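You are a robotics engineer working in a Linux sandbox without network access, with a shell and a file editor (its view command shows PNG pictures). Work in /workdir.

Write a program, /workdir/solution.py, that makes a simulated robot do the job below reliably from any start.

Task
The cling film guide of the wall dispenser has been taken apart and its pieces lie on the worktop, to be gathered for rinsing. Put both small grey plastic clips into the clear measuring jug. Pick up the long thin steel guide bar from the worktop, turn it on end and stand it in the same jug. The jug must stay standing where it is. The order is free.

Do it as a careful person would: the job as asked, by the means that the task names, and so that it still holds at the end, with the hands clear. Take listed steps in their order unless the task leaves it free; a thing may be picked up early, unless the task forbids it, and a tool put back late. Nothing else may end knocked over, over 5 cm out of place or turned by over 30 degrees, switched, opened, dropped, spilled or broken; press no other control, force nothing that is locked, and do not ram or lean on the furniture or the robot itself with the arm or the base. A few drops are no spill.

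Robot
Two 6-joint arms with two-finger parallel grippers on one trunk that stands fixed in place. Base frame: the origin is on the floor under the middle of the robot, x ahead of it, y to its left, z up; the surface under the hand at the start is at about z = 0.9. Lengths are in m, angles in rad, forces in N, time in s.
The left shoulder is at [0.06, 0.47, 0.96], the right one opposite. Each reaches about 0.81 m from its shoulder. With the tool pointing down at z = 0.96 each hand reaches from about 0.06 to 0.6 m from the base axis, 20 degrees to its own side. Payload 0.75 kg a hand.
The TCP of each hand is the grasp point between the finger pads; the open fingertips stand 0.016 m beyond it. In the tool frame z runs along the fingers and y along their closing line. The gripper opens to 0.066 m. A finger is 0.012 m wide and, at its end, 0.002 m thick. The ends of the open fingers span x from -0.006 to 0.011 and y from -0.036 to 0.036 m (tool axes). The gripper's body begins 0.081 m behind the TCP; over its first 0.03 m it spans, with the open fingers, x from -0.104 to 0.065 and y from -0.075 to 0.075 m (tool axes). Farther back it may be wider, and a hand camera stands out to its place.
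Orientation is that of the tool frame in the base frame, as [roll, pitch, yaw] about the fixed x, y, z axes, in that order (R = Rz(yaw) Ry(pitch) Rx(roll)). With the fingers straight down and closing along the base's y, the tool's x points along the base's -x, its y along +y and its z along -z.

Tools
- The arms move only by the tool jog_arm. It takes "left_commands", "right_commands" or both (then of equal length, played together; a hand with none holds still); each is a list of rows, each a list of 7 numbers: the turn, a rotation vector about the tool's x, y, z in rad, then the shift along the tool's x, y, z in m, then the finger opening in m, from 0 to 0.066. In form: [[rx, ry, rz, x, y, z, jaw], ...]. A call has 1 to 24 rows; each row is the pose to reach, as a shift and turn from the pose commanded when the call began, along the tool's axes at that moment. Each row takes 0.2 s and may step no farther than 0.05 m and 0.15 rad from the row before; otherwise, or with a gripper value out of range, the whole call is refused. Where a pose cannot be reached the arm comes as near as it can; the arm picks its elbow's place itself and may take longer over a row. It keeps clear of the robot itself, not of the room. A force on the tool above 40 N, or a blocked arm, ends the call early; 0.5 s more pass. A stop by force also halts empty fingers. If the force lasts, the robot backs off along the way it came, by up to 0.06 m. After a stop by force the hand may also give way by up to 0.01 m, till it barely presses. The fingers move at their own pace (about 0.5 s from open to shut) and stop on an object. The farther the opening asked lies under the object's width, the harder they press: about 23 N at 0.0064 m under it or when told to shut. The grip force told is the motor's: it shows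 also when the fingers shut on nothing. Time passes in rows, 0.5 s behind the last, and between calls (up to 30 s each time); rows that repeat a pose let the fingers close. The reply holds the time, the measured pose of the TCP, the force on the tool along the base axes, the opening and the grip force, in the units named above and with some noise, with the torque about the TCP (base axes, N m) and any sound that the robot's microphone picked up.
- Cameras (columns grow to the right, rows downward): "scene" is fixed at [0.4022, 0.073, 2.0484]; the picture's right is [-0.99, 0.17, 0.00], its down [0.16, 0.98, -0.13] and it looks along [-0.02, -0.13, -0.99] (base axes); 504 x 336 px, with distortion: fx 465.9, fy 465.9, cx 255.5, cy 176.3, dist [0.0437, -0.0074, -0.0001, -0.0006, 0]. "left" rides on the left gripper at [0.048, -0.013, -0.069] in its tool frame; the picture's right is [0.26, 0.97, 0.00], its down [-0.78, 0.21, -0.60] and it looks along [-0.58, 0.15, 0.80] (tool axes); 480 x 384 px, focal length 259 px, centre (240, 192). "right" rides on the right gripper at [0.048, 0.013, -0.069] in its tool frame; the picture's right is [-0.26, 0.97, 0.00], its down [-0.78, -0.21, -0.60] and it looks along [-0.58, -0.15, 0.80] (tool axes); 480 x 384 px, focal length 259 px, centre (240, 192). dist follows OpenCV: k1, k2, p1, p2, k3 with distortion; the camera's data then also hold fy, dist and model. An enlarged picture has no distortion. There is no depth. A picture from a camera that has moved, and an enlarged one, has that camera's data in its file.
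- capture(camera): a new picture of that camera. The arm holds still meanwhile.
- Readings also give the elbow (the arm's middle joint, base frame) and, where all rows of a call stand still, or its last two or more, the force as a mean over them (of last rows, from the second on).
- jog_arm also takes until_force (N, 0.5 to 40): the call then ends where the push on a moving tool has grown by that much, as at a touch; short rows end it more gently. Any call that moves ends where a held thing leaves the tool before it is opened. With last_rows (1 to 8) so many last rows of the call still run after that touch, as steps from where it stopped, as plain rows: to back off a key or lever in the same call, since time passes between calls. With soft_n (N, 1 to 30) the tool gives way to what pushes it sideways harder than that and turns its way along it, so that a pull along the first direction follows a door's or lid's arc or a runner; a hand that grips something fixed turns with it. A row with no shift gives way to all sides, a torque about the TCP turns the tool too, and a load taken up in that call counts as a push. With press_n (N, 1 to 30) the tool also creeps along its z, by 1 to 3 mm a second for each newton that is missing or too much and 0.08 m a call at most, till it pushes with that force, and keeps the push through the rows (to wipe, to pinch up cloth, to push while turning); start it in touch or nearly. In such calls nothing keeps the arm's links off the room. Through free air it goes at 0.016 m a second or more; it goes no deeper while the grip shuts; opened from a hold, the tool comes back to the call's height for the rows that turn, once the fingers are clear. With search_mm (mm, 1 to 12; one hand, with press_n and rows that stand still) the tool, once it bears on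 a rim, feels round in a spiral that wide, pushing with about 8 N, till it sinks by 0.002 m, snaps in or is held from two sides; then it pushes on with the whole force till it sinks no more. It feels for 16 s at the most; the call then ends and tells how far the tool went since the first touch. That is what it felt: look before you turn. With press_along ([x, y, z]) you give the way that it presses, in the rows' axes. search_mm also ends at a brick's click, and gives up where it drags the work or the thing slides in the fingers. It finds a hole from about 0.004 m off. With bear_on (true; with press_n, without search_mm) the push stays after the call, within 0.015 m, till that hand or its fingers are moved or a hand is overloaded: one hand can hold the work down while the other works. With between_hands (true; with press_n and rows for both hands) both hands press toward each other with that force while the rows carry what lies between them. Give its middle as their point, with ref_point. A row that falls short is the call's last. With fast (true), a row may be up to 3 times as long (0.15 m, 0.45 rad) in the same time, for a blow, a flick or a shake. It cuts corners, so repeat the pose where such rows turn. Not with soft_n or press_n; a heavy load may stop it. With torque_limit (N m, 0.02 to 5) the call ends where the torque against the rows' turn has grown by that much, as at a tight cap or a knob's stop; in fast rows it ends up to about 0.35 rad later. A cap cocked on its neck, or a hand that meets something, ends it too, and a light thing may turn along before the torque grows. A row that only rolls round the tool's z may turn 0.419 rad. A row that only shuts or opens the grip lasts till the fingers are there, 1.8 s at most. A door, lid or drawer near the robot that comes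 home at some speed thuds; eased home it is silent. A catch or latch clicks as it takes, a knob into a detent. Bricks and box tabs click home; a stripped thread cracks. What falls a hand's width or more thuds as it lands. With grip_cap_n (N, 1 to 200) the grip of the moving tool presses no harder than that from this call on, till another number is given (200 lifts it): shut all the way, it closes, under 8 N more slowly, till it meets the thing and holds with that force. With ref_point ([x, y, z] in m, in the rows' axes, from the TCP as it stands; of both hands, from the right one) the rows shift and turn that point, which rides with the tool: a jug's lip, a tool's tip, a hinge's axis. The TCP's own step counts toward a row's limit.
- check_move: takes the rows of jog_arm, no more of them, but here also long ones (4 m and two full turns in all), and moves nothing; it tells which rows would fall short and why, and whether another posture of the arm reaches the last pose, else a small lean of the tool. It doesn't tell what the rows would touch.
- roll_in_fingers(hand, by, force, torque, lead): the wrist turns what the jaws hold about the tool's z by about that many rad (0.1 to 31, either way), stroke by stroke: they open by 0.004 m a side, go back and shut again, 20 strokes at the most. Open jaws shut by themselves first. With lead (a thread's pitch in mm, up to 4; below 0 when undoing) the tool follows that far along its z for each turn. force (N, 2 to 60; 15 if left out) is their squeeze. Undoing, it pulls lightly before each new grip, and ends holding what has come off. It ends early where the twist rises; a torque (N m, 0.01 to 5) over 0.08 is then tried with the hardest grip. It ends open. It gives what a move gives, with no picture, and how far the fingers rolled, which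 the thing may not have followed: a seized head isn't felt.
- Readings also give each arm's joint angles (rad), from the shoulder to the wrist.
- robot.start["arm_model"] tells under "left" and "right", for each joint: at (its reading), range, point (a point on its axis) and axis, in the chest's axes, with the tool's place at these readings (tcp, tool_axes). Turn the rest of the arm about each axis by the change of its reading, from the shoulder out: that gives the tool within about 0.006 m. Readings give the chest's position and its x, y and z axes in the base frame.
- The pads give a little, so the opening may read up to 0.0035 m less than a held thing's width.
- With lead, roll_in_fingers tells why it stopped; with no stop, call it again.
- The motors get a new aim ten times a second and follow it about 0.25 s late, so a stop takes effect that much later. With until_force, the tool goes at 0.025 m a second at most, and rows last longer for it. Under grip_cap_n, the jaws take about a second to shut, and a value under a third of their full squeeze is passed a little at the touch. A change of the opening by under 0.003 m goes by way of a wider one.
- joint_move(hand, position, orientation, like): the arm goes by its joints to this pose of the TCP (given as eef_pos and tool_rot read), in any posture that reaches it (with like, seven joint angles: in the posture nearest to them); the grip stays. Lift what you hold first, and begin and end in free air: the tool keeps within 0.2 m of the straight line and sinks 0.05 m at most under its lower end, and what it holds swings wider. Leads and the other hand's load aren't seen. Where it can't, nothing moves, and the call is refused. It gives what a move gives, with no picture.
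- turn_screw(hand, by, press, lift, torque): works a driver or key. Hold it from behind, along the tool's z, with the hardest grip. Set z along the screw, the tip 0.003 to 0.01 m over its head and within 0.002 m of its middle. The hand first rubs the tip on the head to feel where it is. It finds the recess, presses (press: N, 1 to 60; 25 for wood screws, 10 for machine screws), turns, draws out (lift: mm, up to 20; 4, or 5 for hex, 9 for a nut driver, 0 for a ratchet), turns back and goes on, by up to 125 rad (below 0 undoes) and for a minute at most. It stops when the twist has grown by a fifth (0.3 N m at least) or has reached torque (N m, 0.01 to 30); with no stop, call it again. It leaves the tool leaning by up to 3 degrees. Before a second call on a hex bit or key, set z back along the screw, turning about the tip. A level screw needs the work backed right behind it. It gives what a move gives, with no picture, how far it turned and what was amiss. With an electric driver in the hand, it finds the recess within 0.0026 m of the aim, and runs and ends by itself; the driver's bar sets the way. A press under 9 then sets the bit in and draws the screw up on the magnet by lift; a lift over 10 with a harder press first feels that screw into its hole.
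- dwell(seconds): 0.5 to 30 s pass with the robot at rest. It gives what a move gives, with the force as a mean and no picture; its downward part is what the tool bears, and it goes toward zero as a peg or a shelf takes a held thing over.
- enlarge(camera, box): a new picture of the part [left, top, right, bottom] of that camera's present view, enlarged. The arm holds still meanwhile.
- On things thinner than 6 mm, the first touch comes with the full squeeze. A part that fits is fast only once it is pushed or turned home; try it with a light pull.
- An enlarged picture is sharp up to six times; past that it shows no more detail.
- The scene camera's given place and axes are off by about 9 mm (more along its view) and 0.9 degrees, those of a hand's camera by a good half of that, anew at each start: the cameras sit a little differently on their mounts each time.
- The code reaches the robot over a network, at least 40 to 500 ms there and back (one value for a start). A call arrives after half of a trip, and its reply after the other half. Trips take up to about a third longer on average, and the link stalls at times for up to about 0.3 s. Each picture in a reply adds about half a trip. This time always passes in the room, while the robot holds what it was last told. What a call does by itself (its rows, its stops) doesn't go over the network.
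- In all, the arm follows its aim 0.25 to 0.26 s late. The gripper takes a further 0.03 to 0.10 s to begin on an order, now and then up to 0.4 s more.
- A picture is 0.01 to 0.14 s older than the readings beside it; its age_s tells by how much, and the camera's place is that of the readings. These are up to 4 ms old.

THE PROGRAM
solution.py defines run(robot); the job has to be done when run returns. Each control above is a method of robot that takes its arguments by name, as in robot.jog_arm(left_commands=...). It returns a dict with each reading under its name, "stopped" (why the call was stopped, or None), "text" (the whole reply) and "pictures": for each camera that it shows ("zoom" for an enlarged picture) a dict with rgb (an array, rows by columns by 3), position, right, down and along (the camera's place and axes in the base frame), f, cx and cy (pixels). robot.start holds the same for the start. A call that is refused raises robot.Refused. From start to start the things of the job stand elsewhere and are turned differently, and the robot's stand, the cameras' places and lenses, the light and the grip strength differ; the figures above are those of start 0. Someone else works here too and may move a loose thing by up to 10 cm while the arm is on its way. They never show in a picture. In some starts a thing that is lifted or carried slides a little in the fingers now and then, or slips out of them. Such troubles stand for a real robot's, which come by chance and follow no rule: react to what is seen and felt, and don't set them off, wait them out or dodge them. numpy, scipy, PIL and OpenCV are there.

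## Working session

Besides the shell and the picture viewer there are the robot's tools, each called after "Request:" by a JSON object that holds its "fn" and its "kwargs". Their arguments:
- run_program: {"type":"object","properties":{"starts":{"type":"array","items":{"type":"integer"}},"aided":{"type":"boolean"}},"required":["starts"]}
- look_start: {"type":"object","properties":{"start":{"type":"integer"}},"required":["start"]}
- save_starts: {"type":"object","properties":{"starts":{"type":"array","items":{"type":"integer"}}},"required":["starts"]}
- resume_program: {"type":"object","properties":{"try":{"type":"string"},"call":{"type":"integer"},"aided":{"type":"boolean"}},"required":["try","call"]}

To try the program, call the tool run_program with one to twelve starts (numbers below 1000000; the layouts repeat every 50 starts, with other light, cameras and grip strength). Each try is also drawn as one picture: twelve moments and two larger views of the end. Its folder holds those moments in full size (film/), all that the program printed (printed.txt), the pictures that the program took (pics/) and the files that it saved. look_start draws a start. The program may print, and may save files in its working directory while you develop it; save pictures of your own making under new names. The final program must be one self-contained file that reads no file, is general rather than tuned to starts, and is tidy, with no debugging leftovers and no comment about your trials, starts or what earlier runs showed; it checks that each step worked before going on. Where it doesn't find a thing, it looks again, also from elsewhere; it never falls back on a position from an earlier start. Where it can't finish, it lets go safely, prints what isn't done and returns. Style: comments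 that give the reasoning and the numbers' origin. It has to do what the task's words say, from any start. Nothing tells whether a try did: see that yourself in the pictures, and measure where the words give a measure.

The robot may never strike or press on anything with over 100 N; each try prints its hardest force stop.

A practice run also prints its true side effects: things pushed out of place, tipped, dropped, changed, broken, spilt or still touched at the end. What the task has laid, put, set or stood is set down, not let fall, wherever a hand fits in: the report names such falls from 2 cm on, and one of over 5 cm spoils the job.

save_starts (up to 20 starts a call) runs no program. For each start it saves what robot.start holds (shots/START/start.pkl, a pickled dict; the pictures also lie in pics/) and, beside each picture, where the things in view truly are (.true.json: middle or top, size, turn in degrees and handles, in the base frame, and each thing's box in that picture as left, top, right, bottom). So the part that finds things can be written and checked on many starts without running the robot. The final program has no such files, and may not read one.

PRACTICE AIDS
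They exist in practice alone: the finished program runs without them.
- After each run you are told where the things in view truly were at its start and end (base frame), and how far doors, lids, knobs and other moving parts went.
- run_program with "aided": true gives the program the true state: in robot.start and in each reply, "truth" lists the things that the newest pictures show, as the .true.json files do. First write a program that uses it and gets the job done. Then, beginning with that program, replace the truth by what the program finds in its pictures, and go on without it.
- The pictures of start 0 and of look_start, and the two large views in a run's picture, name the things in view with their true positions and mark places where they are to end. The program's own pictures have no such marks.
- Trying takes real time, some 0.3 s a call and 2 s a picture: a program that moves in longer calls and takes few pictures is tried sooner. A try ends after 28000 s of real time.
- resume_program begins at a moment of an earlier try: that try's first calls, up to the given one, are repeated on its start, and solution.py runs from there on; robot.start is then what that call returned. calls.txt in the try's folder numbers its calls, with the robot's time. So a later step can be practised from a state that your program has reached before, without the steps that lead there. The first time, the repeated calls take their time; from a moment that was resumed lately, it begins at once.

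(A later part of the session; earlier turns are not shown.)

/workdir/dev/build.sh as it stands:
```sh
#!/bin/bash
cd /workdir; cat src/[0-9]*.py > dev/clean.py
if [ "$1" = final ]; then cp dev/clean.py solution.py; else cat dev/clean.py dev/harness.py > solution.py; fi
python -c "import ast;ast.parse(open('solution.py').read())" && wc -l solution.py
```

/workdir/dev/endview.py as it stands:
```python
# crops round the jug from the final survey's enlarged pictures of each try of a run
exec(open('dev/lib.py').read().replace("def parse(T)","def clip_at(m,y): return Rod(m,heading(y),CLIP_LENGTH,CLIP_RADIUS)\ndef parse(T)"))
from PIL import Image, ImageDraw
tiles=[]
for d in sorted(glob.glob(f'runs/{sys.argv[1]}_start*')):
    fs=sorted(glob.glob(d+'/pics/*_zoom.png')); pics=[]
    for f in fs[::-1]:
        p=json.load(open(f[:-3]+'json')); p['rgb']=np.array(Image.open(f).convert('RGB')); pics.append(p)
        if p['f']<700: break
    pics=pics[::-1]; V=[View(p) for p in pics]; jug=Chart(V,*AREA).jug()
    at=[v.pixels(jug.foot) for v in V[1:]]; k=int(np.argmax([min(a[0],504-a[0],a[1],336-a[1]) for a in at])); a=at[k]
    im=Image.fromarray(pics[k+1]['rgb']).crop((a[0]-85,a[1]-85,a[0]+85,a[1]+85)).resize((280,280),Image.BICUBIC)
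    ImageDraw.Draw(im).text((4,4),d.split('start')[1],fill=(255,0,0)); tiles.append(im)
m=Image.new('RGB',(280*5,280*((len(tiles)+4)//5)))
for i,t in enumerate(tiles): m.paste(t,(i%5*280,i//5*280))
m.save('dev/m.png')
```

Request:
{"fn": "resume_program", "kwargs": {"try": "038_start1066", "call": 67}}

```text
start 1066: the program ran to its end; ended at 218 s after 125 calls; force stops 0; side effects: none; picture: runs/041_start1066/film.png
truly, at the start (base frame, m): film clip middle [0.26, -0.039, 0.907], turned 76.0 degrees; measuring jug middle [0.535, -0.058, 0.972], turned 111.0 degrees; film clip middle [0.424, -0.16, 0.907], turned 127.0 degrees; guide bar middle [0.347, -0.12, 0.907], turned -91.0 degrees; lid middle [0.59, 0.45, 0.959], turned -84.0 degrees; food box middle [0.59, 0.45, 0.93], turned -84.0 degrees; film clip's sprung half middle [0.432, -0.154, 0.908], turned to -6.0 degrees (shut -6.0, open 28.0); film clip's sprung half middle [0.269, -0.041, 0.908], turned to -6.0 degrees (shut -6.0, open 28.0); bread roll middle [0.59, 0.27, 0.923]
truly, at the end (base frame, m): film clip middle [0.511, -0.07, 0.915], turned 155.0 degrees; measuring jug middle [0.534, -0.059, 0.972], turned 111.0 degrees; guide bar middle [0.485, -0.087, 1.058], turned -164.0 degrees; lid middle [0.59, 0.45, 0.959], turned -84.0 degrees; food box middle [0.59, 0.45, 0.93], turned -84.0 degrees; cherry tomato middle [0.594, -0.341, 0.922], turned -10.0 degrees; cherry tomato middle [0.61, -0.369, 0.922], turned -90.0 degrees; cereal bowl middle [0.61, -0.35, 0.934], turned -90.0 degrees; tomato middle [0.63, -0.56, 0.931], turned -90.0 degrees; side plate middle [0.62, -0.57, 0.91], turned -70.0 degrees; bread roll middle [0.59, 0.27, 0.923]; cherry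 tomato middle [0.626, -0.341, 0.922], turned -50.0 degrees
truly, parts that move: film clip's sprung half turns from -6 (shut) to 28 (open) degrees: -6 at the start, -6 to -6 on the way, -6 at the end; film clip's sprung half turns from -6 (shut) to 28 (open) degrees: -6 at the start, -6 to -6 on the way, -6 at the end; film clip's sprung half turns from -6 (shut) to 28 (open) degrees: -6 at the start, -6 to -6 on the way, -6 at the end; film clip's sprung half turns from -6 (shut) to 28 (open) degrees: -6 at the start, -6 to -6 on the way, -6 at the end; film clip's sprung half turns from -6 (shut) to 28 (open) degrees: -6 at the start, -6 to -6 on the way, -6 at the end; film clip's sprung half turns from -6 (shut) to 28 (open) degrees: -6.1 at the start, -6.1 to -6.1 on the way, -6.1 at the end; film clip's sprung half turns from -6 (shut) to 28 (open) degrees: -6.1 at the start, -6.1 to -6.1 on the way, -6.1 at the end; film clip's sprung half turns from -6 (shut) to 28 (open) degrees: -6.1 at the start, -6.1 to -6.1 on the way, -6.1 at the end
[] [[0.533, -0.089], [0.533, -0.089], [0.531, -0.09]]
```

```bash
cd /workdir && dev/build.sh final && cmp solution.py dev/final_v5.py && echo restored; ls runs | tail -1
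```

```text
1615 solution.py
restored
041_start1066
```

Request:
{"fn": "run_program", "kwargs": {"starts": [1070,1071,1072,1073,1074,1075,1076,1077,1078,1079]}}

```text
start 1070: the program ran to its end; ended at 277 s after 179 calls; force stops 0; side effects: none; picture: runs/042_start1070/film.png
truly, at the start (base frame, m): film clip middle [0.316, -0.014, 0.907], turned -132.0 degrees; measuring jug middle [0.513, 0.04, 0.972], turned 96.0 degrees; film clip middle [0.352, 0.018, 0.907], turned -103.0 degrees; guide bar middle [0.41, 0.01, 0.907], turned -90.0 degrees; lid middle [0.64, 0.5, 0.959], turned -84.0 degrees; food box middle [0.64, 0.5, 0.93], turned -84.0 degrees; bread roll middle [0.64, 0.32, 0.923]; tomato middle [0.68, -0.51, 0.931], turned -90.0 degrees
truly, at the end (base frame, m): film clip middle [0.505, 0.032, 0.912], turned -124.0 degrees; measuring jug middle [0.513, 0.039, 0.972], turned 95.0 degrees; film clip middle [0.492, -0.009, 0.91], turned -35.0 degrees; guide bar middle [0.458, 0.033, 1.058], turned -11.0 degrees; lid middle [0.64, 0.5, 0.959], turned -84.0 degrees; food box middle [0.64, 0.5, 0.93], turned -84.0 degrees; bread roll middle [0.64, 0.32, 0.923]; tomato middle [0.68, -0.51, 0.931], turned -90.0 degrees
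truly, parts that move: film clip's sprung half turns from -6 (shut) to 28 (open) degrees: -6 at the start, -6 to -6 on the way, -6 at the end; film clip's sprung half turns from -6 (shut) to 28 (open) degrees: -6 at the start, -6 to -6 on the way, -6 at the end; film clip's sprung half turns from -6 (shut) to 28 (open) degrees: -6.1 at the start, -6.1 to -6.1 on the way, -6.1 at the end; film clip's sprung half turns from -6 (shut) to 28 (open) degrees: -6.1 at the start, -6.1 to -6.1 on the way, -6.1 at the end; film clip's sprung half turns from -6 (shut) to 28 (open) degrees: -6.1 at the start, -6.1 to -6.1 on the way, -6.1 at the end; film clip's sprung half turns from -6 (shut) to 28 (open) degrees: -6.1 at the start, -6.1 to -6.1 on the way, -6.1 at the end; film clip's sprung half turns from -6 (shut) to 28 (open) degrees: -6.1 at the start, -6.1 to -6.1 on the way, -6.1 at the end; film clip's sprung half turns from -6 (shut) to 28 (open) degrees: -6.1 at the start, -6.1 to -6.1 on the way, -6.1 at the end
setback: the bar has been moved
done: both clips and the bar are in the jug

start 1071: the program ran to its end; ended at 192 s after 177 calls; force stops 0; side effects: none; picture: runs/042_start1071/film.png
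truly, at the start (base frame, m): film clip middle [0.31, -0.012, 0.907], turned -54.0 degrees; measuring jug middle [0.583, -0.002, 0.972], turned -172.0 degrees; film clip middle [0.392, -0.265, 0.907], turned -164.0 degrees; guide bar middle [0.415, -0.002, 0.907], turned 106.0 degrees; film clip's sprung half middle [0.39, -0.256, 0.908], turned to -6.0 degrees (shut -6.0, open 28.0); lid middle [0.64, 0.45, 0.959], turned -84.0 degrees; food box middle [0.64, 0.45, 0.93], turned -84.0 degrees; cherry tomato middle [0.644, -0.341, 0.922], turned -10.0 degrees; cherry tomato middle [0.66, -0.368, 0.922], turned -90.0 degrees; cereal bowl middle [0.66, -0.35, 0.934], turned -90.0 degrees
truly, at the end (base frame, m): film clip middle [0.601, 0.002, 0.91], turned 18.0 degrees; measuring jug middle [0.583, -0.002, 0.972], turned -172.0 degrees; guide bar middle [0.553, 0.036, 1.059], turned 149.0 degrees; lid middle [0.64, 0.45, 0.959], turned -84.0 degrees; food box middle [0.64, 0.45, 0.93], turned -84.0 degrees; cherry tomato middle [0.644, -0.341, 0.922], turned -10.0 degrees; cherry tomato middle [0.66, -0.368, 0.922], turned -90.0 degrees; cereal bowl middle [0.66, -0.35, 0.934], turned -90.0 degrees
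truly, parts that move: film clip's sprung half turns from -6 (shut) to 28 (open) degrees: -6 at the start, -6 to -6 on the way, -6 at the end; film clip's sprung half turns from -6 (shut) to 28 (open) degrees: -6 at the start, -6 to -6 on the way, -6 at the end; film clip's sprung half turns from -6 (shut) to 28 (open) degrees: -6 at the start, -6 to -6 on the way, -6 at the end; top right kitchen unit drawer slides from 0 (shut) to 575 (open) mm: 0 at the start, 0 to 0 on the way, 0 at the end; second right kitchen unit drawer slides from 0 (shut) to 575 (open) mm: 0 at the start, 0 to 0 on the way, 0 at the end; film clip's sprung half turns from -6 (shut) to 28 (open) degrees: -6.1 at the start, -6.1 to -6.1 on the way, -6.1 at the end; film clip's sprung half turns from -6 (shut) to 28 (open) degrees: -6.1 at the start, -6.1 to -6.1 on the way, -6.1 at the end; film clip's sprung half turns from -6 (shut) to 28 (open) degrees: -6.1 at the start, -6.1 to -6.1 on the way, -6.1 at the end
setback: the hand and the scene camera disagree about a clip's place
done: both clips and the bar are in the jug

start 1072: the program ran to its end; ended at 269 s after 184 calls; force stops 0; side effects: none; picture: runs/042_start1072/film.png
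truly, at the start (base frame, m): film clip middle [0.31, 0.109, 0.907], turned -149.0 degrees; measuring jug middle [0.551, 0.06, 0.972], turned -133.0 degrees; film clip middle [0.367, -0.181, 0.907], turned 8.0 degrees; guide bar middle [0.41, -0.04, 0.907], turned -90.0 degrees; film clip's sprung half middle [0.368, -0.19, 0.908], turned to -6.0 degrees (shut -6.0, open 28.0); lid middle [0.64, 0.45, 0.959], turned -84.0 degrees; food box middle [0.64, 0.45, 0.93], turned -84.0 degrees; film clip's sprung half middle [0.305, 0.117, 0.908], turned to -6.0 degrees (shut -6.0, open 28.0); cherry tomato middle [0.644, -0.341, 0.922], turned -10.0 degrees; cherry tomato middle [0.66, -0.368, 0.922], turned -90.0 degrees; cereal bowl middle [0.66, -0.35, 0.934], turned -90.0 degrees
truly, at the end (base frame, m): film clip middle [0.601, 0.077, 0.915], turned 97.0 degrees; measuring jug middle [0.551, 0.06, 0.972], turned -133.0 degrees; film clip middle [0.55, 0.073, 0.908], turned -48.0 degrees; guide bar middle [0.521, 0.031, 1.058], turned -133.0 degrees; lid middle [0.64, 0.45, 0.959], turned -84.0 degrees; food box middle [0.64, 0.45, 0.93], turned -84.0 degrees; cherry tomato middle [0.644, -0.341, 0.922], turned -10.0 degrees
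truly, parts that move: film clip's sprung half turns from -6 (shut) to 28 (open) degrees: -6 at the start, -6 to -6 on the way, -6 at the end; film clip's sprung half turns from -6 (shut) to 28 (open) degrees: -6 at the start, -6 to -6 on the way, -6 at the end; top left kitchen unit drawer slides from 0 (shut) to 575 (open) mm: 0 at the start, 0 to 0 on the way, 0 at the end; film clip's sprung half turns from -6 (shut) to 28 (open) degrees: -6.1 at the start, -6.1 to -6.1 on the way, -6.1 at the end; film clip's sprung half turns from -6 (shut) to 28 (open) degrees: -6.1 at the start, -6.1 to -6.1 on the way, -6.1 at the end; film clip's sprung half turns from -6 (shut) to 28 (open) degrees: -6.1 at the start, -6.1 to -6.1 on the way, -6.1 at the end; film clip's sprung half turns from -6 (shut) to 28 (open) degrees: -6.1 at the start, -6.1 to -6.1 on the way, -6.1 at the end; film clip's sprung half turns from -6 (shut) to 28 (open) degrees: -6.1 at the start, -6.1 to -6.1 on the way, -6.1 at the end
done: both clips and the bar are in the jug

start 1073: the program ran to its end; ended at 175 s after 137 calls; force stops 0; side effects: none; picture: runs/042_start1073/film.png
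truly, at the start (base frame, m): film clip middle [0.253, 0.203, 0.907], turned -3.0 degrees; measuring jug middle [0.492, 0.096, 0.972], turned -126.0 degrees; film clip middle [0.309, -0.06, 0.907], turned -58.0 degrees; guide bar middle [0.372, 0.049, 0.907], turned -90.0 degrees; lid middle [0.59, 0.5, 0.959], turned -84.0 degrees; food box middle [0.59, 0.5, 0.93], turned -84.0 degrees; film clip's sprung half middle [0.253, 0.194, 0.908], turned to -6.0 degrees (shut -6.0, open 28.0); bread roll middle [0.59, 0.32, 0.923]; tomato middle [0.63, -0.51, 0.931], turned -90.0 degrees; side plate middle [0.62, -0.52, 0.91], turned -70.0 degrees; cherry tomato middle [0.594, -0.291, 0.922], turned -10.0 degrees; cherry tomato middle [0.61, -0.318, 0.922], turned -90.0 degrees; cereal bowl middle [0.61, -0.3, 0.934], turned -90.0 degrees; cherry tomato middle [0.626, -0.291, 0.922], turned -50.0 degrees; top left kitchen unit drawer middle [0.521, 0.495, 0.777], slid to 0.0 (shut 0.0, open 0.575)
truly, at the end (base frame, m): film clip middle [0.478, 0.095, 0.915], turned 47.0 degrees; measuring jug middle [0.491, 0.098, 0.972], turned -126.0 degrees; film clip middle [0.495, 0.14, 0.91], turned 167.0 degrees; guide bar middle [0.469, 0.158, 1.058], turned -58.0 degrees; lid middle [0.59, 0.5, 0.959], turned -84.0 degrees; food box middle [0.59, 0.5, 0.93], turned -84.0 degrees; tomato middle [0.63, -0.51, 0.931], turned -90.0 degrees; bread roll middle [0.59, 0.32, 0.923]; side plate middle [0.62, -0.52, 0.91], turned -70.0 degrees; cherry tomato middle [0.594, -0.291, 0.922], turned -10.0 degrees; cherry tomato middle [0.61, -0.318, 0.922], turned -90.0 degrees; cereal bowl middle [0.61, -0.3, 0.934], turned -90.0 degrees; cherry tomato middle [0.626, -0.291, 0.922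], turned -50.0 degrees; top left kitchen unit drawer middle [0.521, 0.495, 0.777], slid to 0.0 (shut 0.0, open 0.575)
truly, parts that move: film clip's sprung half turns from -6 (shut) to 28 (open) degrees: -6 at the start, -6 to -6 on the way, -6 at the end; top left kitchen unit drawer slides from 0 (shut) to 575 (open) mm: 0 at the start, 0 to 0 on the way, 0 at the end; film clip's sprung half turns from -6 (shut) to 28 (open) degrees: -6 at the start, -6 to -6 on the way, -6 at the end; film clip's sprung half turns from -6 (shut) to 28 (open) degrees: -6 at the start, -6 to -6 on the way, -6 at the end; top right kitchen unit drawer slides from 0 (shut) to 575 (open) mm: 0 at the start, 0 to 0 on the way, 0 at the end; film clip's sprung half turns from -6 (shut) to 28 (open) degrees: -6.1 at the start, -6.1 to -6.1 on the way, -6.1 at the end; film clip's sprung half turns from -6 (shut) to 28 (open) degrees: -6.1 at the start, -6.1 to -6.1 on the way, -6.1 at the end; film clip's sprung half turns from -6 (shut) to 28 (open) degrees: -6.1 at the start, -6.1 to -6.1 on the way, -6.1 at the end
done: both clips and the bar are in the jug

start 1074: the program ran to its end; ended at 196 s after 154 calls; force stops 0; side effects: none; picture: runs/042_start1074/film.png
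truly, at the start (base frame, m): film clip middle [0.259, 0.093, 0.907], turned -82.0 degrees; measuring jug middle [0.543, -0.067, 0.972], turned 23.0 degrees; film clip middle [0.265, -0.238, 0.907], turned 46.0 degrees; guide bar middle [0.367, 0.017, 0.907], turned -91.0 degrees; film clip's sprung half middle [0.272, -0.245, 0.908], turned to -6.0 degrees (shut -6.0, open 28.0); lid middle [0.59, 0.45, 0.959], turned -84.0 degrees; food box middle [0.59, 0.45, 0.93], turned -84.0 degrees; cherry tomato middle [0.594, -0.341, 0.922], turned -10.0 degrees; cherry tomato middle [0.61, -0.368, 0.922], turned -90.0 degrees; cereal bowl middle [0.61, -0.35, 0.934], turned -90.0 degrees; tomato middle [0.63, -0.56, 0.931], turned -90.0 degrees; side plate middle [0.62, -0.57, 0.91], turned -70.0 degrees; cherry tomato middle [0.626, -0.341, 0.922], turned -50.0 degrees; bread roll middle [0.59, 0.27, 0.923]
truly, at the end (base frame, m): film clip middle [0.518, -0.073, 0.91], turned -34.0 degrees; measuring jug middle [0.543, -0.067, 0.972], turned 22.0 degrees; guide bar middle [0.469, -0.091, 1.055], turned -169.0 degrees; lid middle [0.59, 0.45, 0.959], turned -84.0 degrees; food box middle [0.59, 0.45, 0.93], turned -84.0 degrees; cherry tomato middle [0.594, -0.341, 0.922], turned -10.0 degrees; cherry tomato middle [0.61, -0.368, 0.922], turned -90.0 degrees; cereal bowl middle [0.61, -0.35, 0.934], turned -90.0 degrees; tomato middle [0.63, -0.56, 0.931], turned -90.0 degrees; side plate middle [0.62, -0.57, 0.91], turned -70.0 degrees; bread roll middle [0.59, 0.27, 0.923]; cherry tomato middle [0.626, -0.341, 0.922], turned -50.0 degrees
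truly, parts that move: film clip's sprung half turns from -6 (shut) to 28 (open) degrees: -6 at the start, -6.1 to -6 on the way, -6 at the end; top right kitchen unit drawer slides from 0 (shut) to 575 (open) mm: 0 at the start, 0 to 0 on the way, 0 at the end; second right kitchen unit drawer slides from 0 (shut) to 575 (open) mm: 0 at the start, 0 to 0 on the way, 0 at the end; film clip's sprung half turns from -6 (shut) to 28 (open) degrees: -6.1 at the start, -6.1 to -6.1 on the way, -6.1 at the end; film clip's sprung half turns from -6 (shut) to 28 (open) degrees: -6 at the start, -6 to -6 on the way, -6 at the end; film clip's sprung half turns from -6 (shut) to 28 (open) degrees: -6.1 at the start, -6.1 to -6.1 on the way, -6.1 at the end; film clip's sprung half turns from -6 (shut) to 28 (open) degrees: -6.1 at the start, -6.1 to -6.1 on the way, -6.1 at the end; film clip's sprung half turns from -6 (shut) to 28 (open) degrees: -6 at the start, -6 to -6 on the way, -6 at the end
setback: the right hand does not find the thing where it lay
done: both clips and the bar are in the jug

start 1075: the program ran to its end; ended at 220 s after 147 calls; force stops 0; side effects: none; picture: runs/042_start1075/film.png
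truly, at the start (base frame, m): film clip middle [0.322, 0.047, 0.907], turned 101.0 degrees; measuring jug middle [0.531, 0.016, 0.972], turned -160.0 degrees; film clip middle [0.304, -0.021, 0.907], turned 153.0 degrees; guide bar middle [0.41, 0.01, 0.907], turned -90.0 degrees; lid middle [0.64, 0.5, 0.959], turned -84.0 degrees; food box middle [0.64, 0.5, 0.93], turned -84.0 degrees; bread roll middle [0.64, 0.32, 0.923]; tomato middle [0.68, -0.51, 0.931], turned -90.0 degrees
truly, at the end (base frame, m): film clip middle [0.534, 0.023, 0.91], turned -171.0 degrees; measuring jug middle [0.531, 0.016, 0.972], turned -160.0 degrees; film clip middle [0.531, 0.042, 0.912], turned 58.0 degrees; guide bar middle [0.492, 0.041, 1.059], turned -17.0 degrees; lid middle [0.64, 0.5, 0.959], turned -84.0 degrees; food box middle [0.64, 0.5, 0.93], turned -84.0 degrees; tomato middle [0.68, -0.51, 0.931], turned -90.0 degrees; bread roll middle [0.64, 0.32, 0.923]; side plate middle [0.67, -0.52, 0.91], turned -70.0 degrees
truly, parts that move: film clip's sprung half turns from -6 (shut) to 28 (open) degrees: -6 at the start, -6 to -6 on the way, -6 at the end; film clip's sprung half turns from -6 (shut) to 28 (open) degrees: -6 at the start, -6 to -6 on the way, -6 at the end; film clip's sprung half turns from -6 (shut) to 28 (open) degrees: -6.1 at the start, -6.1 to -6.1 on the way, -6.1 at the end; film clip's sprung half turns from -6 (shut) to 28 (open) degrees: -6.1 at the start, -6.1 to -6.1 on the way, -6.1 at the end; film clip's sprung half turns from -6 (shut) to 28 (open) degrees: -6.1 at the start, -6.1 to -6.1 on the way, -6.1 at the end; film clip's sprung half turns from -6 (shut) to 28 (open) degrees: -6.1 at the start, -6.1 to -6.1 on the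 way, -6.1 at the end; film clip's sprung half turns from -6 (shut) to 28 (open) degrees: -6.1 at the start, -6.1 to -6.1 on the way, -6.1 at the end; film clip's sprung half turns from -6 (shut) to 28 (open) degrees: -6.1 at the start, -6.1 to -6.1 on the way, -6.1 at the end
done: both clips and the bar are in the jug

start 1076: the program ran to its end; ended at 175 s after 142 calls; force stops 0; side effects: none; picture: runs/042_start1076/film.png
truly, at the start (base frame, m): film clip middle [0.291, 0.025, 0.907], turned 25.0 degrees; measuring jug middle [0.582, -0.049, 0.972], turned 82.0 degrees; film clip middle [0.33, -0.161, 0.907], turned 125.0 degrees; guide bar middle [0.437, -0.058, 0.907], turned 76.0 degrees; lid middle [0.64, 0.45, 0.959], turned -84.0 degrees; film clip's sprung half middle [0.338, -0.155, 0.908], turned to -6.0 degrees (shut -6.0, open 28.0); food box middle [0.64, 0.45, 0.93], turned -84.0 degrees; cherry tomato middle [0.644, -0.341, 0.922], turned -10.0 degrees; cherry tomato middle [0.66, -0.368, 0.922], turned -90.0 degrees; cereal bowl middle [0.66, -0.35, 0.934], turned -90.0 degrees
truly, at the end (base frame, m): film clip middle [0.587, -0.048, 0.912], turned 35.0 degrees; measuring jug middle [0.582, -0.048, 0.972], turned 82.0 degrees; guide bar middle [0.525, -0.078, 1.058], turned 15.0 degrees; lid middle [0.64, 0.45, 0.959], turned -84.0 degrees; food box middle [0.64, 0.45, 0.93], turned -84.0 degrees; cherry tomato middle [0.644, -0.341, 0.922], turned -10.0 degrees
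truly, parts that move: film clip's sprung half turns from -6 (shut) to 28 (open) degrees: -6 at the start, -6 to -6 on the way, -6 at the end; film clip's sprung half turns from -6 (shut) to 28 (open) degrees: -6 at the start, -6 to -6 on the way, -6 at the end; film clip's sprung half turns from -6 (shut) to 28 (open) degrees: -6 at the start, -6 to -6 on the way, -6 at the end; second right kitchen unit drawer slides from 0 (shut) to 575 (open) mm: 0 at the start, 0 to 0 on the way, 0 at the end; film clip's sprung half turns from -6 (shut) to 28 (open) degrees: -6.1 at the start, -6.1 to -6.1 on the way, -6.1 at the end; film clip's sprung half turns from -6 (shut) to 28 (open) degrees: -6.1 at the start, -6.1 to -6.1 on the way, -6.1 at the end; film clip's sprung half turns from -6 (shut) to 28 (open) degrees: -6.1 at the start, -6.1 to -6.1 on the way, -6.1 at the end; film clip's sprung half turns from -6 (shut) to 28 (open) degrees: -6.1 at the start, -6.1 to -6.1 on the way, -6.1 at the end
done: both clips and the bar are in the jug

start 1077: the program ran to its end; ended at 317 s after 215 calls; force stops 0; side effects: none; picture: runs/042_start1077/film.png
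truly, at the start (base frame, m): film clip middle [0.273, -0.093, 0.907], turned -27.0 degrees; measuring jug middle [0.54, -0.131, 0.972], turned -34.0 degrees; film clip middle [0.295, 0.0, 0.907], turned -37.0 degrees; guide bar middle [0.356, -0.119, 0.907], turned -85.0 degrees; lid middle [0.59, 0.45, 0.959], turned -84.0 degrees; food box middle [0.59, 0.45, 0.93], turned -84.0 degrees; cherry tomato middle [0.594, -0.341, 0.922], turned -10.0 degrees; cherry tomato middle [0.61, -0.368, 0.922], turned -90.0 degrees; cereal bowl middle [0.61, -0.35, 0.934], turned -90.0 degrees; tomato middle [0.63, -0.56, 0.931], turned -90.0 degrees; side plate middle [0.62, -0.57, 0.91], turned -70.0 degrees; cherry tomato middle [0.626, -0.341, 0.922], turned -50.0 degrees; bread roll middle [0.59, 0.27, 0.923]; top left kitchen unit drawer middle [0.521, 0.445, 0.777], slid to 0.0 (shut 0.0, open 0.575); film clip's sprung half middle [0.269, -0.101, 0.908], turned to -6.0 degrees (shut -6.0, open 28.0)
truly, at the end (base frame, m): measuring jug middle [0.54, -0.131, 0.972], turned -33.0 degrees; film clip middle [0.527, -0.093, 0.915], turned 88.0 degrees; guide bar middle [0.494, -0.17, 1.059], turned -130.0 degrees; lid middle [0.59, 0.45, 0.959], turned -84.0 degrees; food box middle [0.59, 0.45, 0.93], turned -84.0 degrees; cherry tomato middle [0.594, -0.341, 0.922], turned -10.0 degrees; cherry tomato middle [0.61, -0.368, 0.922], turned -90.0 degrees; cereal bowl middle [0.61, -0.35, 0.934], turned -90.0 degrees; tomato middle [0.63, -0.56, 0.931], turned -90.0 degrees; bread roll middle [0.59, 0.27, 0.923]; side plate middle [0.62, -0.57, 0.91], turned -70.0 degrees; cherry tomato middle [0.626, -0.341, 0.922], turned -50.0 degrees; top left kitchen unit drawer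 middle [0.521, 0.445, 0.777], slid to 0.0 (shut 0.0, open 0.575)
truly, parts that move: top left kitchen unit drawer slides from 0 (shut) to 575 (open) mm: 0 at the start, 0 to 0 on the way, 0 at the end; film clip's sprung half turns from -6 (shut) to 28 (open) degrees: -6 at the start, -6 to -6 on the way, -6 at the end; film clip's sprung half turns from -6 (shut) to 28 (open) degrees: -6 at the start, -6 to -6 on the way, -6 at the end; film clip's sprung half turns from -6 (shut) to 28 (open) degrees: -6 at the start, -6 to -6 on the way, -6 at the end; top right kitchen unit drawer slides from 0 (shut) to 575 (open) mm: 0 at the start, 0 to 0 on the way, 0 at the end; second right kitchen unit drawer slides from 0 (shut) to 575 (open) mm: 0 at the start, 0 to 0 on the way, 0 at the end; film clip's sprung half turns from -6 (shut) to 28 (open) degrees: -6.1 at the start, -6.1 to -6.1 on the way, -6.1 at the end; film clip's sprung half turns from -6 (shut) to 28 (open) degrees: -6.1 at the start, -6.1 to -6.1 on the way, -6.1 at the end
setback: the hand and the scene camera disagree about a clip's place
setback: the right hand does not find the thing where it lay
done: both clips and the bar are in the jug

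start 1078: the program ran to its end; ended at 176 s after 152 calls; force stops 0; side effects: none; picture: runs/042_start1078/film.png
truly, at the start (base frame, m): film clip middle [0.293, 0.16, 0.907], turned -148.0 degrees; measuring jug middle [0.547, 0.021, 0.972], turned -32.0 degrees; film clip middle [0.266, -0.088, 0.907], turned -166.0 degrees; guide bar middle [0.372, -0.018, 0.907], turned -85.0 degrees; lid middle [0.59, 0.5, 0.959], turned -84.0 degrees; food box middle [0.59, 0.5, 0.93], turned -84.0 degrees; bread roll middle [0.59, 0.32, 0.923]; tomato middle [0.63, -0.51, 0.931], turned -90.0 degrees; side plate middle [0.62, -0.52, 0.91], turned -70.0 degrees; cherry tomato middle [0.594, -0.291, 0.922], turned -10.0 degrees; cherry tomato middle [0.61, -0.318, 0.922], turned -90.0 degrees; cereal bowl middle [0.61, -0.3, 0.934], turned -90.0 degrees; cherry tomato middle [0.626, -0.291, 0.922], turned -50.0 degrees
truly, at the end (base frame, m): film clip middle [0.525, 0.059, 0.912], turned -106.0 degrees; measuring jug middle [0.546, 0.02, 0.972], turned -32.0 degrees; film clip middle [0.509, 0.002, 0.912], turned -53.0 degrees; guide bar middle [0.483, 0.002, 1.059], turned -149.0 degrees; lid middle [0.59, 0.5, 0.959], turned -84.0 degrees; food box middle [0.59, 0.5, 0.93], turned -84.0 degrees; tomato middle [0.63, -0.51, 0.931], turned -90.0 degrees; bread roll middle [0.59, 0.32, 0.923]; side plate middle [0.62, -0.52, 0.91], turned -70.0 degrees; cherry tomato middle [0.594, -0.291, 0.922], turned -10.0 degrees; cherry tomato middle [0.61, -0.318, 0.922], turned -90.0 degrees; cereal bowl middle [0.61, -0.3, 0.934], turned -90.0 degrees; cherry tomato middle [0.626, -0.291, 0.922], turned -50.0 degrees
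truly, parts that move: film clip's sprung half turns from -6 (shut) to 28 (open) degrees: -6 at the start, -6 to -6 on the way, -6 at the end; film clip's sprung half turns from -6 (shut) to 28 (open) degrees: -6 at the start, -6 to -6 on the way, -6 at the end; film clip's sprung half turns from -6 (shut) to 28 (open) degrees: -6 at the start, -6 to -6 on the way, -6 at the end; film clip's sprung half turns from -6 (shut) to 28 (open) degrees: -6.1 at the start, -6.1 to -6.1 on the way, -6.1 at the end; film clip's sprung half turns from -6 (shut) to 28 (open) degrees: -6.1 at the start, -6.1 to -6.1 on the way, -6.1 at the end; film clip's sprung half turns from -6 (shut) to 28 (open) degrees: -6.1 at the start, -6.1 to -6.1 on the way, -6.1 at the end; film clip's sprung half turns from -6 (shut) to 28 (open) degrees: -6.1 at the start, -6.1 to -6.1 on the way, -6.1 at the end; film clip's sprung half turns from -6 (shut) to 28 (open) degrees: -6.1 at the start, -6.1 to -6.1 on the way, -6.1 at the end
done: both clips and the bar are in the jug

start 1079: the program ran to its end; ended at 221 s after 160 calls; force stops 0; side effects: none; picture: runs/042_start1079/film.png
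truly, at the start (base frame, m): film clip middle [0.308, 0.085, 0.907], turned 144.0 degrees; measuring jug middle [0.485, -0.024, 0.972], turned -56.0 degrees; film clip middle [0.399, -0.199, 0.907], turned -139.0 degrees; guide bar middle [0.36, -0.04, 0.907], turned -90.0 degrees; lid middle [0.59, 0.45, 0.959], turned -84.0 degrees; food box middle [0.59, 0.45, 0.93], turned -84.0 degrees; film clip's sprung half middle [0.392, -0.192, 0.908], turned to -6.0 degrees (shut -6.0, open 28.0); cherry tomato middle [0.594, -0.341, 0.922], turned -10.0 degrees; cherry tomato middle [0.61, -0.368, 0.922], turned -90.0 degrees; cereal bowl middle [0.61, -0.35, 0.934], turned -90.0 degrees; tomato middle [0.63, -0.56, 0.931], turned -90.0 degrees; side plate middle [0.62, -0.57, 0.91], turned -70.0 degrees; bread roll middle [0.59, 0.27, 0.923]; cherry tomato middle [0.626, -0.341, 0.922], turned -50.0 degrees; top left kitchen unit drawer middle [0.521, 0.445, 0.777], slid to 0.0 (shut 0.0, open 0.575)
truly, at the end (base frame, m): film clip middle [0.495, -0.022, 0.912], turned -148.0 degrees; measuring jug middle [0.485, -0.024, 0.972], turned -56.0 degrees; film clip middle [0.445, 0.005, 0.909], turned -106.0 degrees; guide bar middle [0.456, -0.064, 1.059], turned -113.0 degrees; lid middle [0.59, 0.45, 0.959], turned -84.0 degrees; food box middle [0.59, 0.45, 0.93], turned -84.0 degrees; cherry tomato middle [0.594, -0.341, 0.922], turned -10.0 degrees; cherry tomato middle [0.61, -0.368, 0.922], turned -90.0 degrees; cereal bowl middle [0.61, -0.35, 0.934], turned -90.0 degrees; tomato middle [0.63, -0.56, 0.931], turned -90.0 degrees; bread roll middle [0.59, 0.27, 0.923]; side plate middle [0.62, -0.57, 0.91], turned -70.0 degrees; cherry tomato middle [0.626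, -0.341, 0.922], turned -50.0 degrees; top left kitchen unit drawer middle [0.521, 0.445, 0.777], slid to 0.0 (shut 0.0, open 0.575)
truly, parts that move: film clip's sprung half turns from -6 (shut) to 28 (open) degrees: -6 at the start, -6 to -6 on the way, -6 at the end; top left kitchen unit drawer slides from 0 (shut) to 575 (open) mm: 0 at the start, 0 to 0 on the way, 0 at the end; film clip's sprung half turns from -6 (shut) to 28 (open) degrees: -6 at the start, -6 to -6 on the way, -6 at the end; film clip's sprung half turns from -6 (shut) to 28 (open) degrees: -6 at the start, -6 to -6 on the way, -6 at the end; top right kitchen unit drawer slides from 0 (shut) to 575 (open) mm: 0 at the start, 0 to 0 on the way, 0 at the end; second right kitchen unit drawer slides from 0 (shut) to 575 (open) mm: 0 at the start, 0 to 0 on the way, 0 at the end; film clip's sprung half turns from -6 (shut) to 28 (open) degrees: -6.1 at the start, -6.1 to -6.1 on the way, -6.1 at the end; film clip's sprung half turns from -6 (shut) to 28 (open) degrees: -6.1 at the start, -6.1 to -6.1 on the way, -6.1 at the end
done: both clips and the bar are in the jug
```

```bash
cd /workdir && python dev/endview.py 042
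```

```text
(no output)
```

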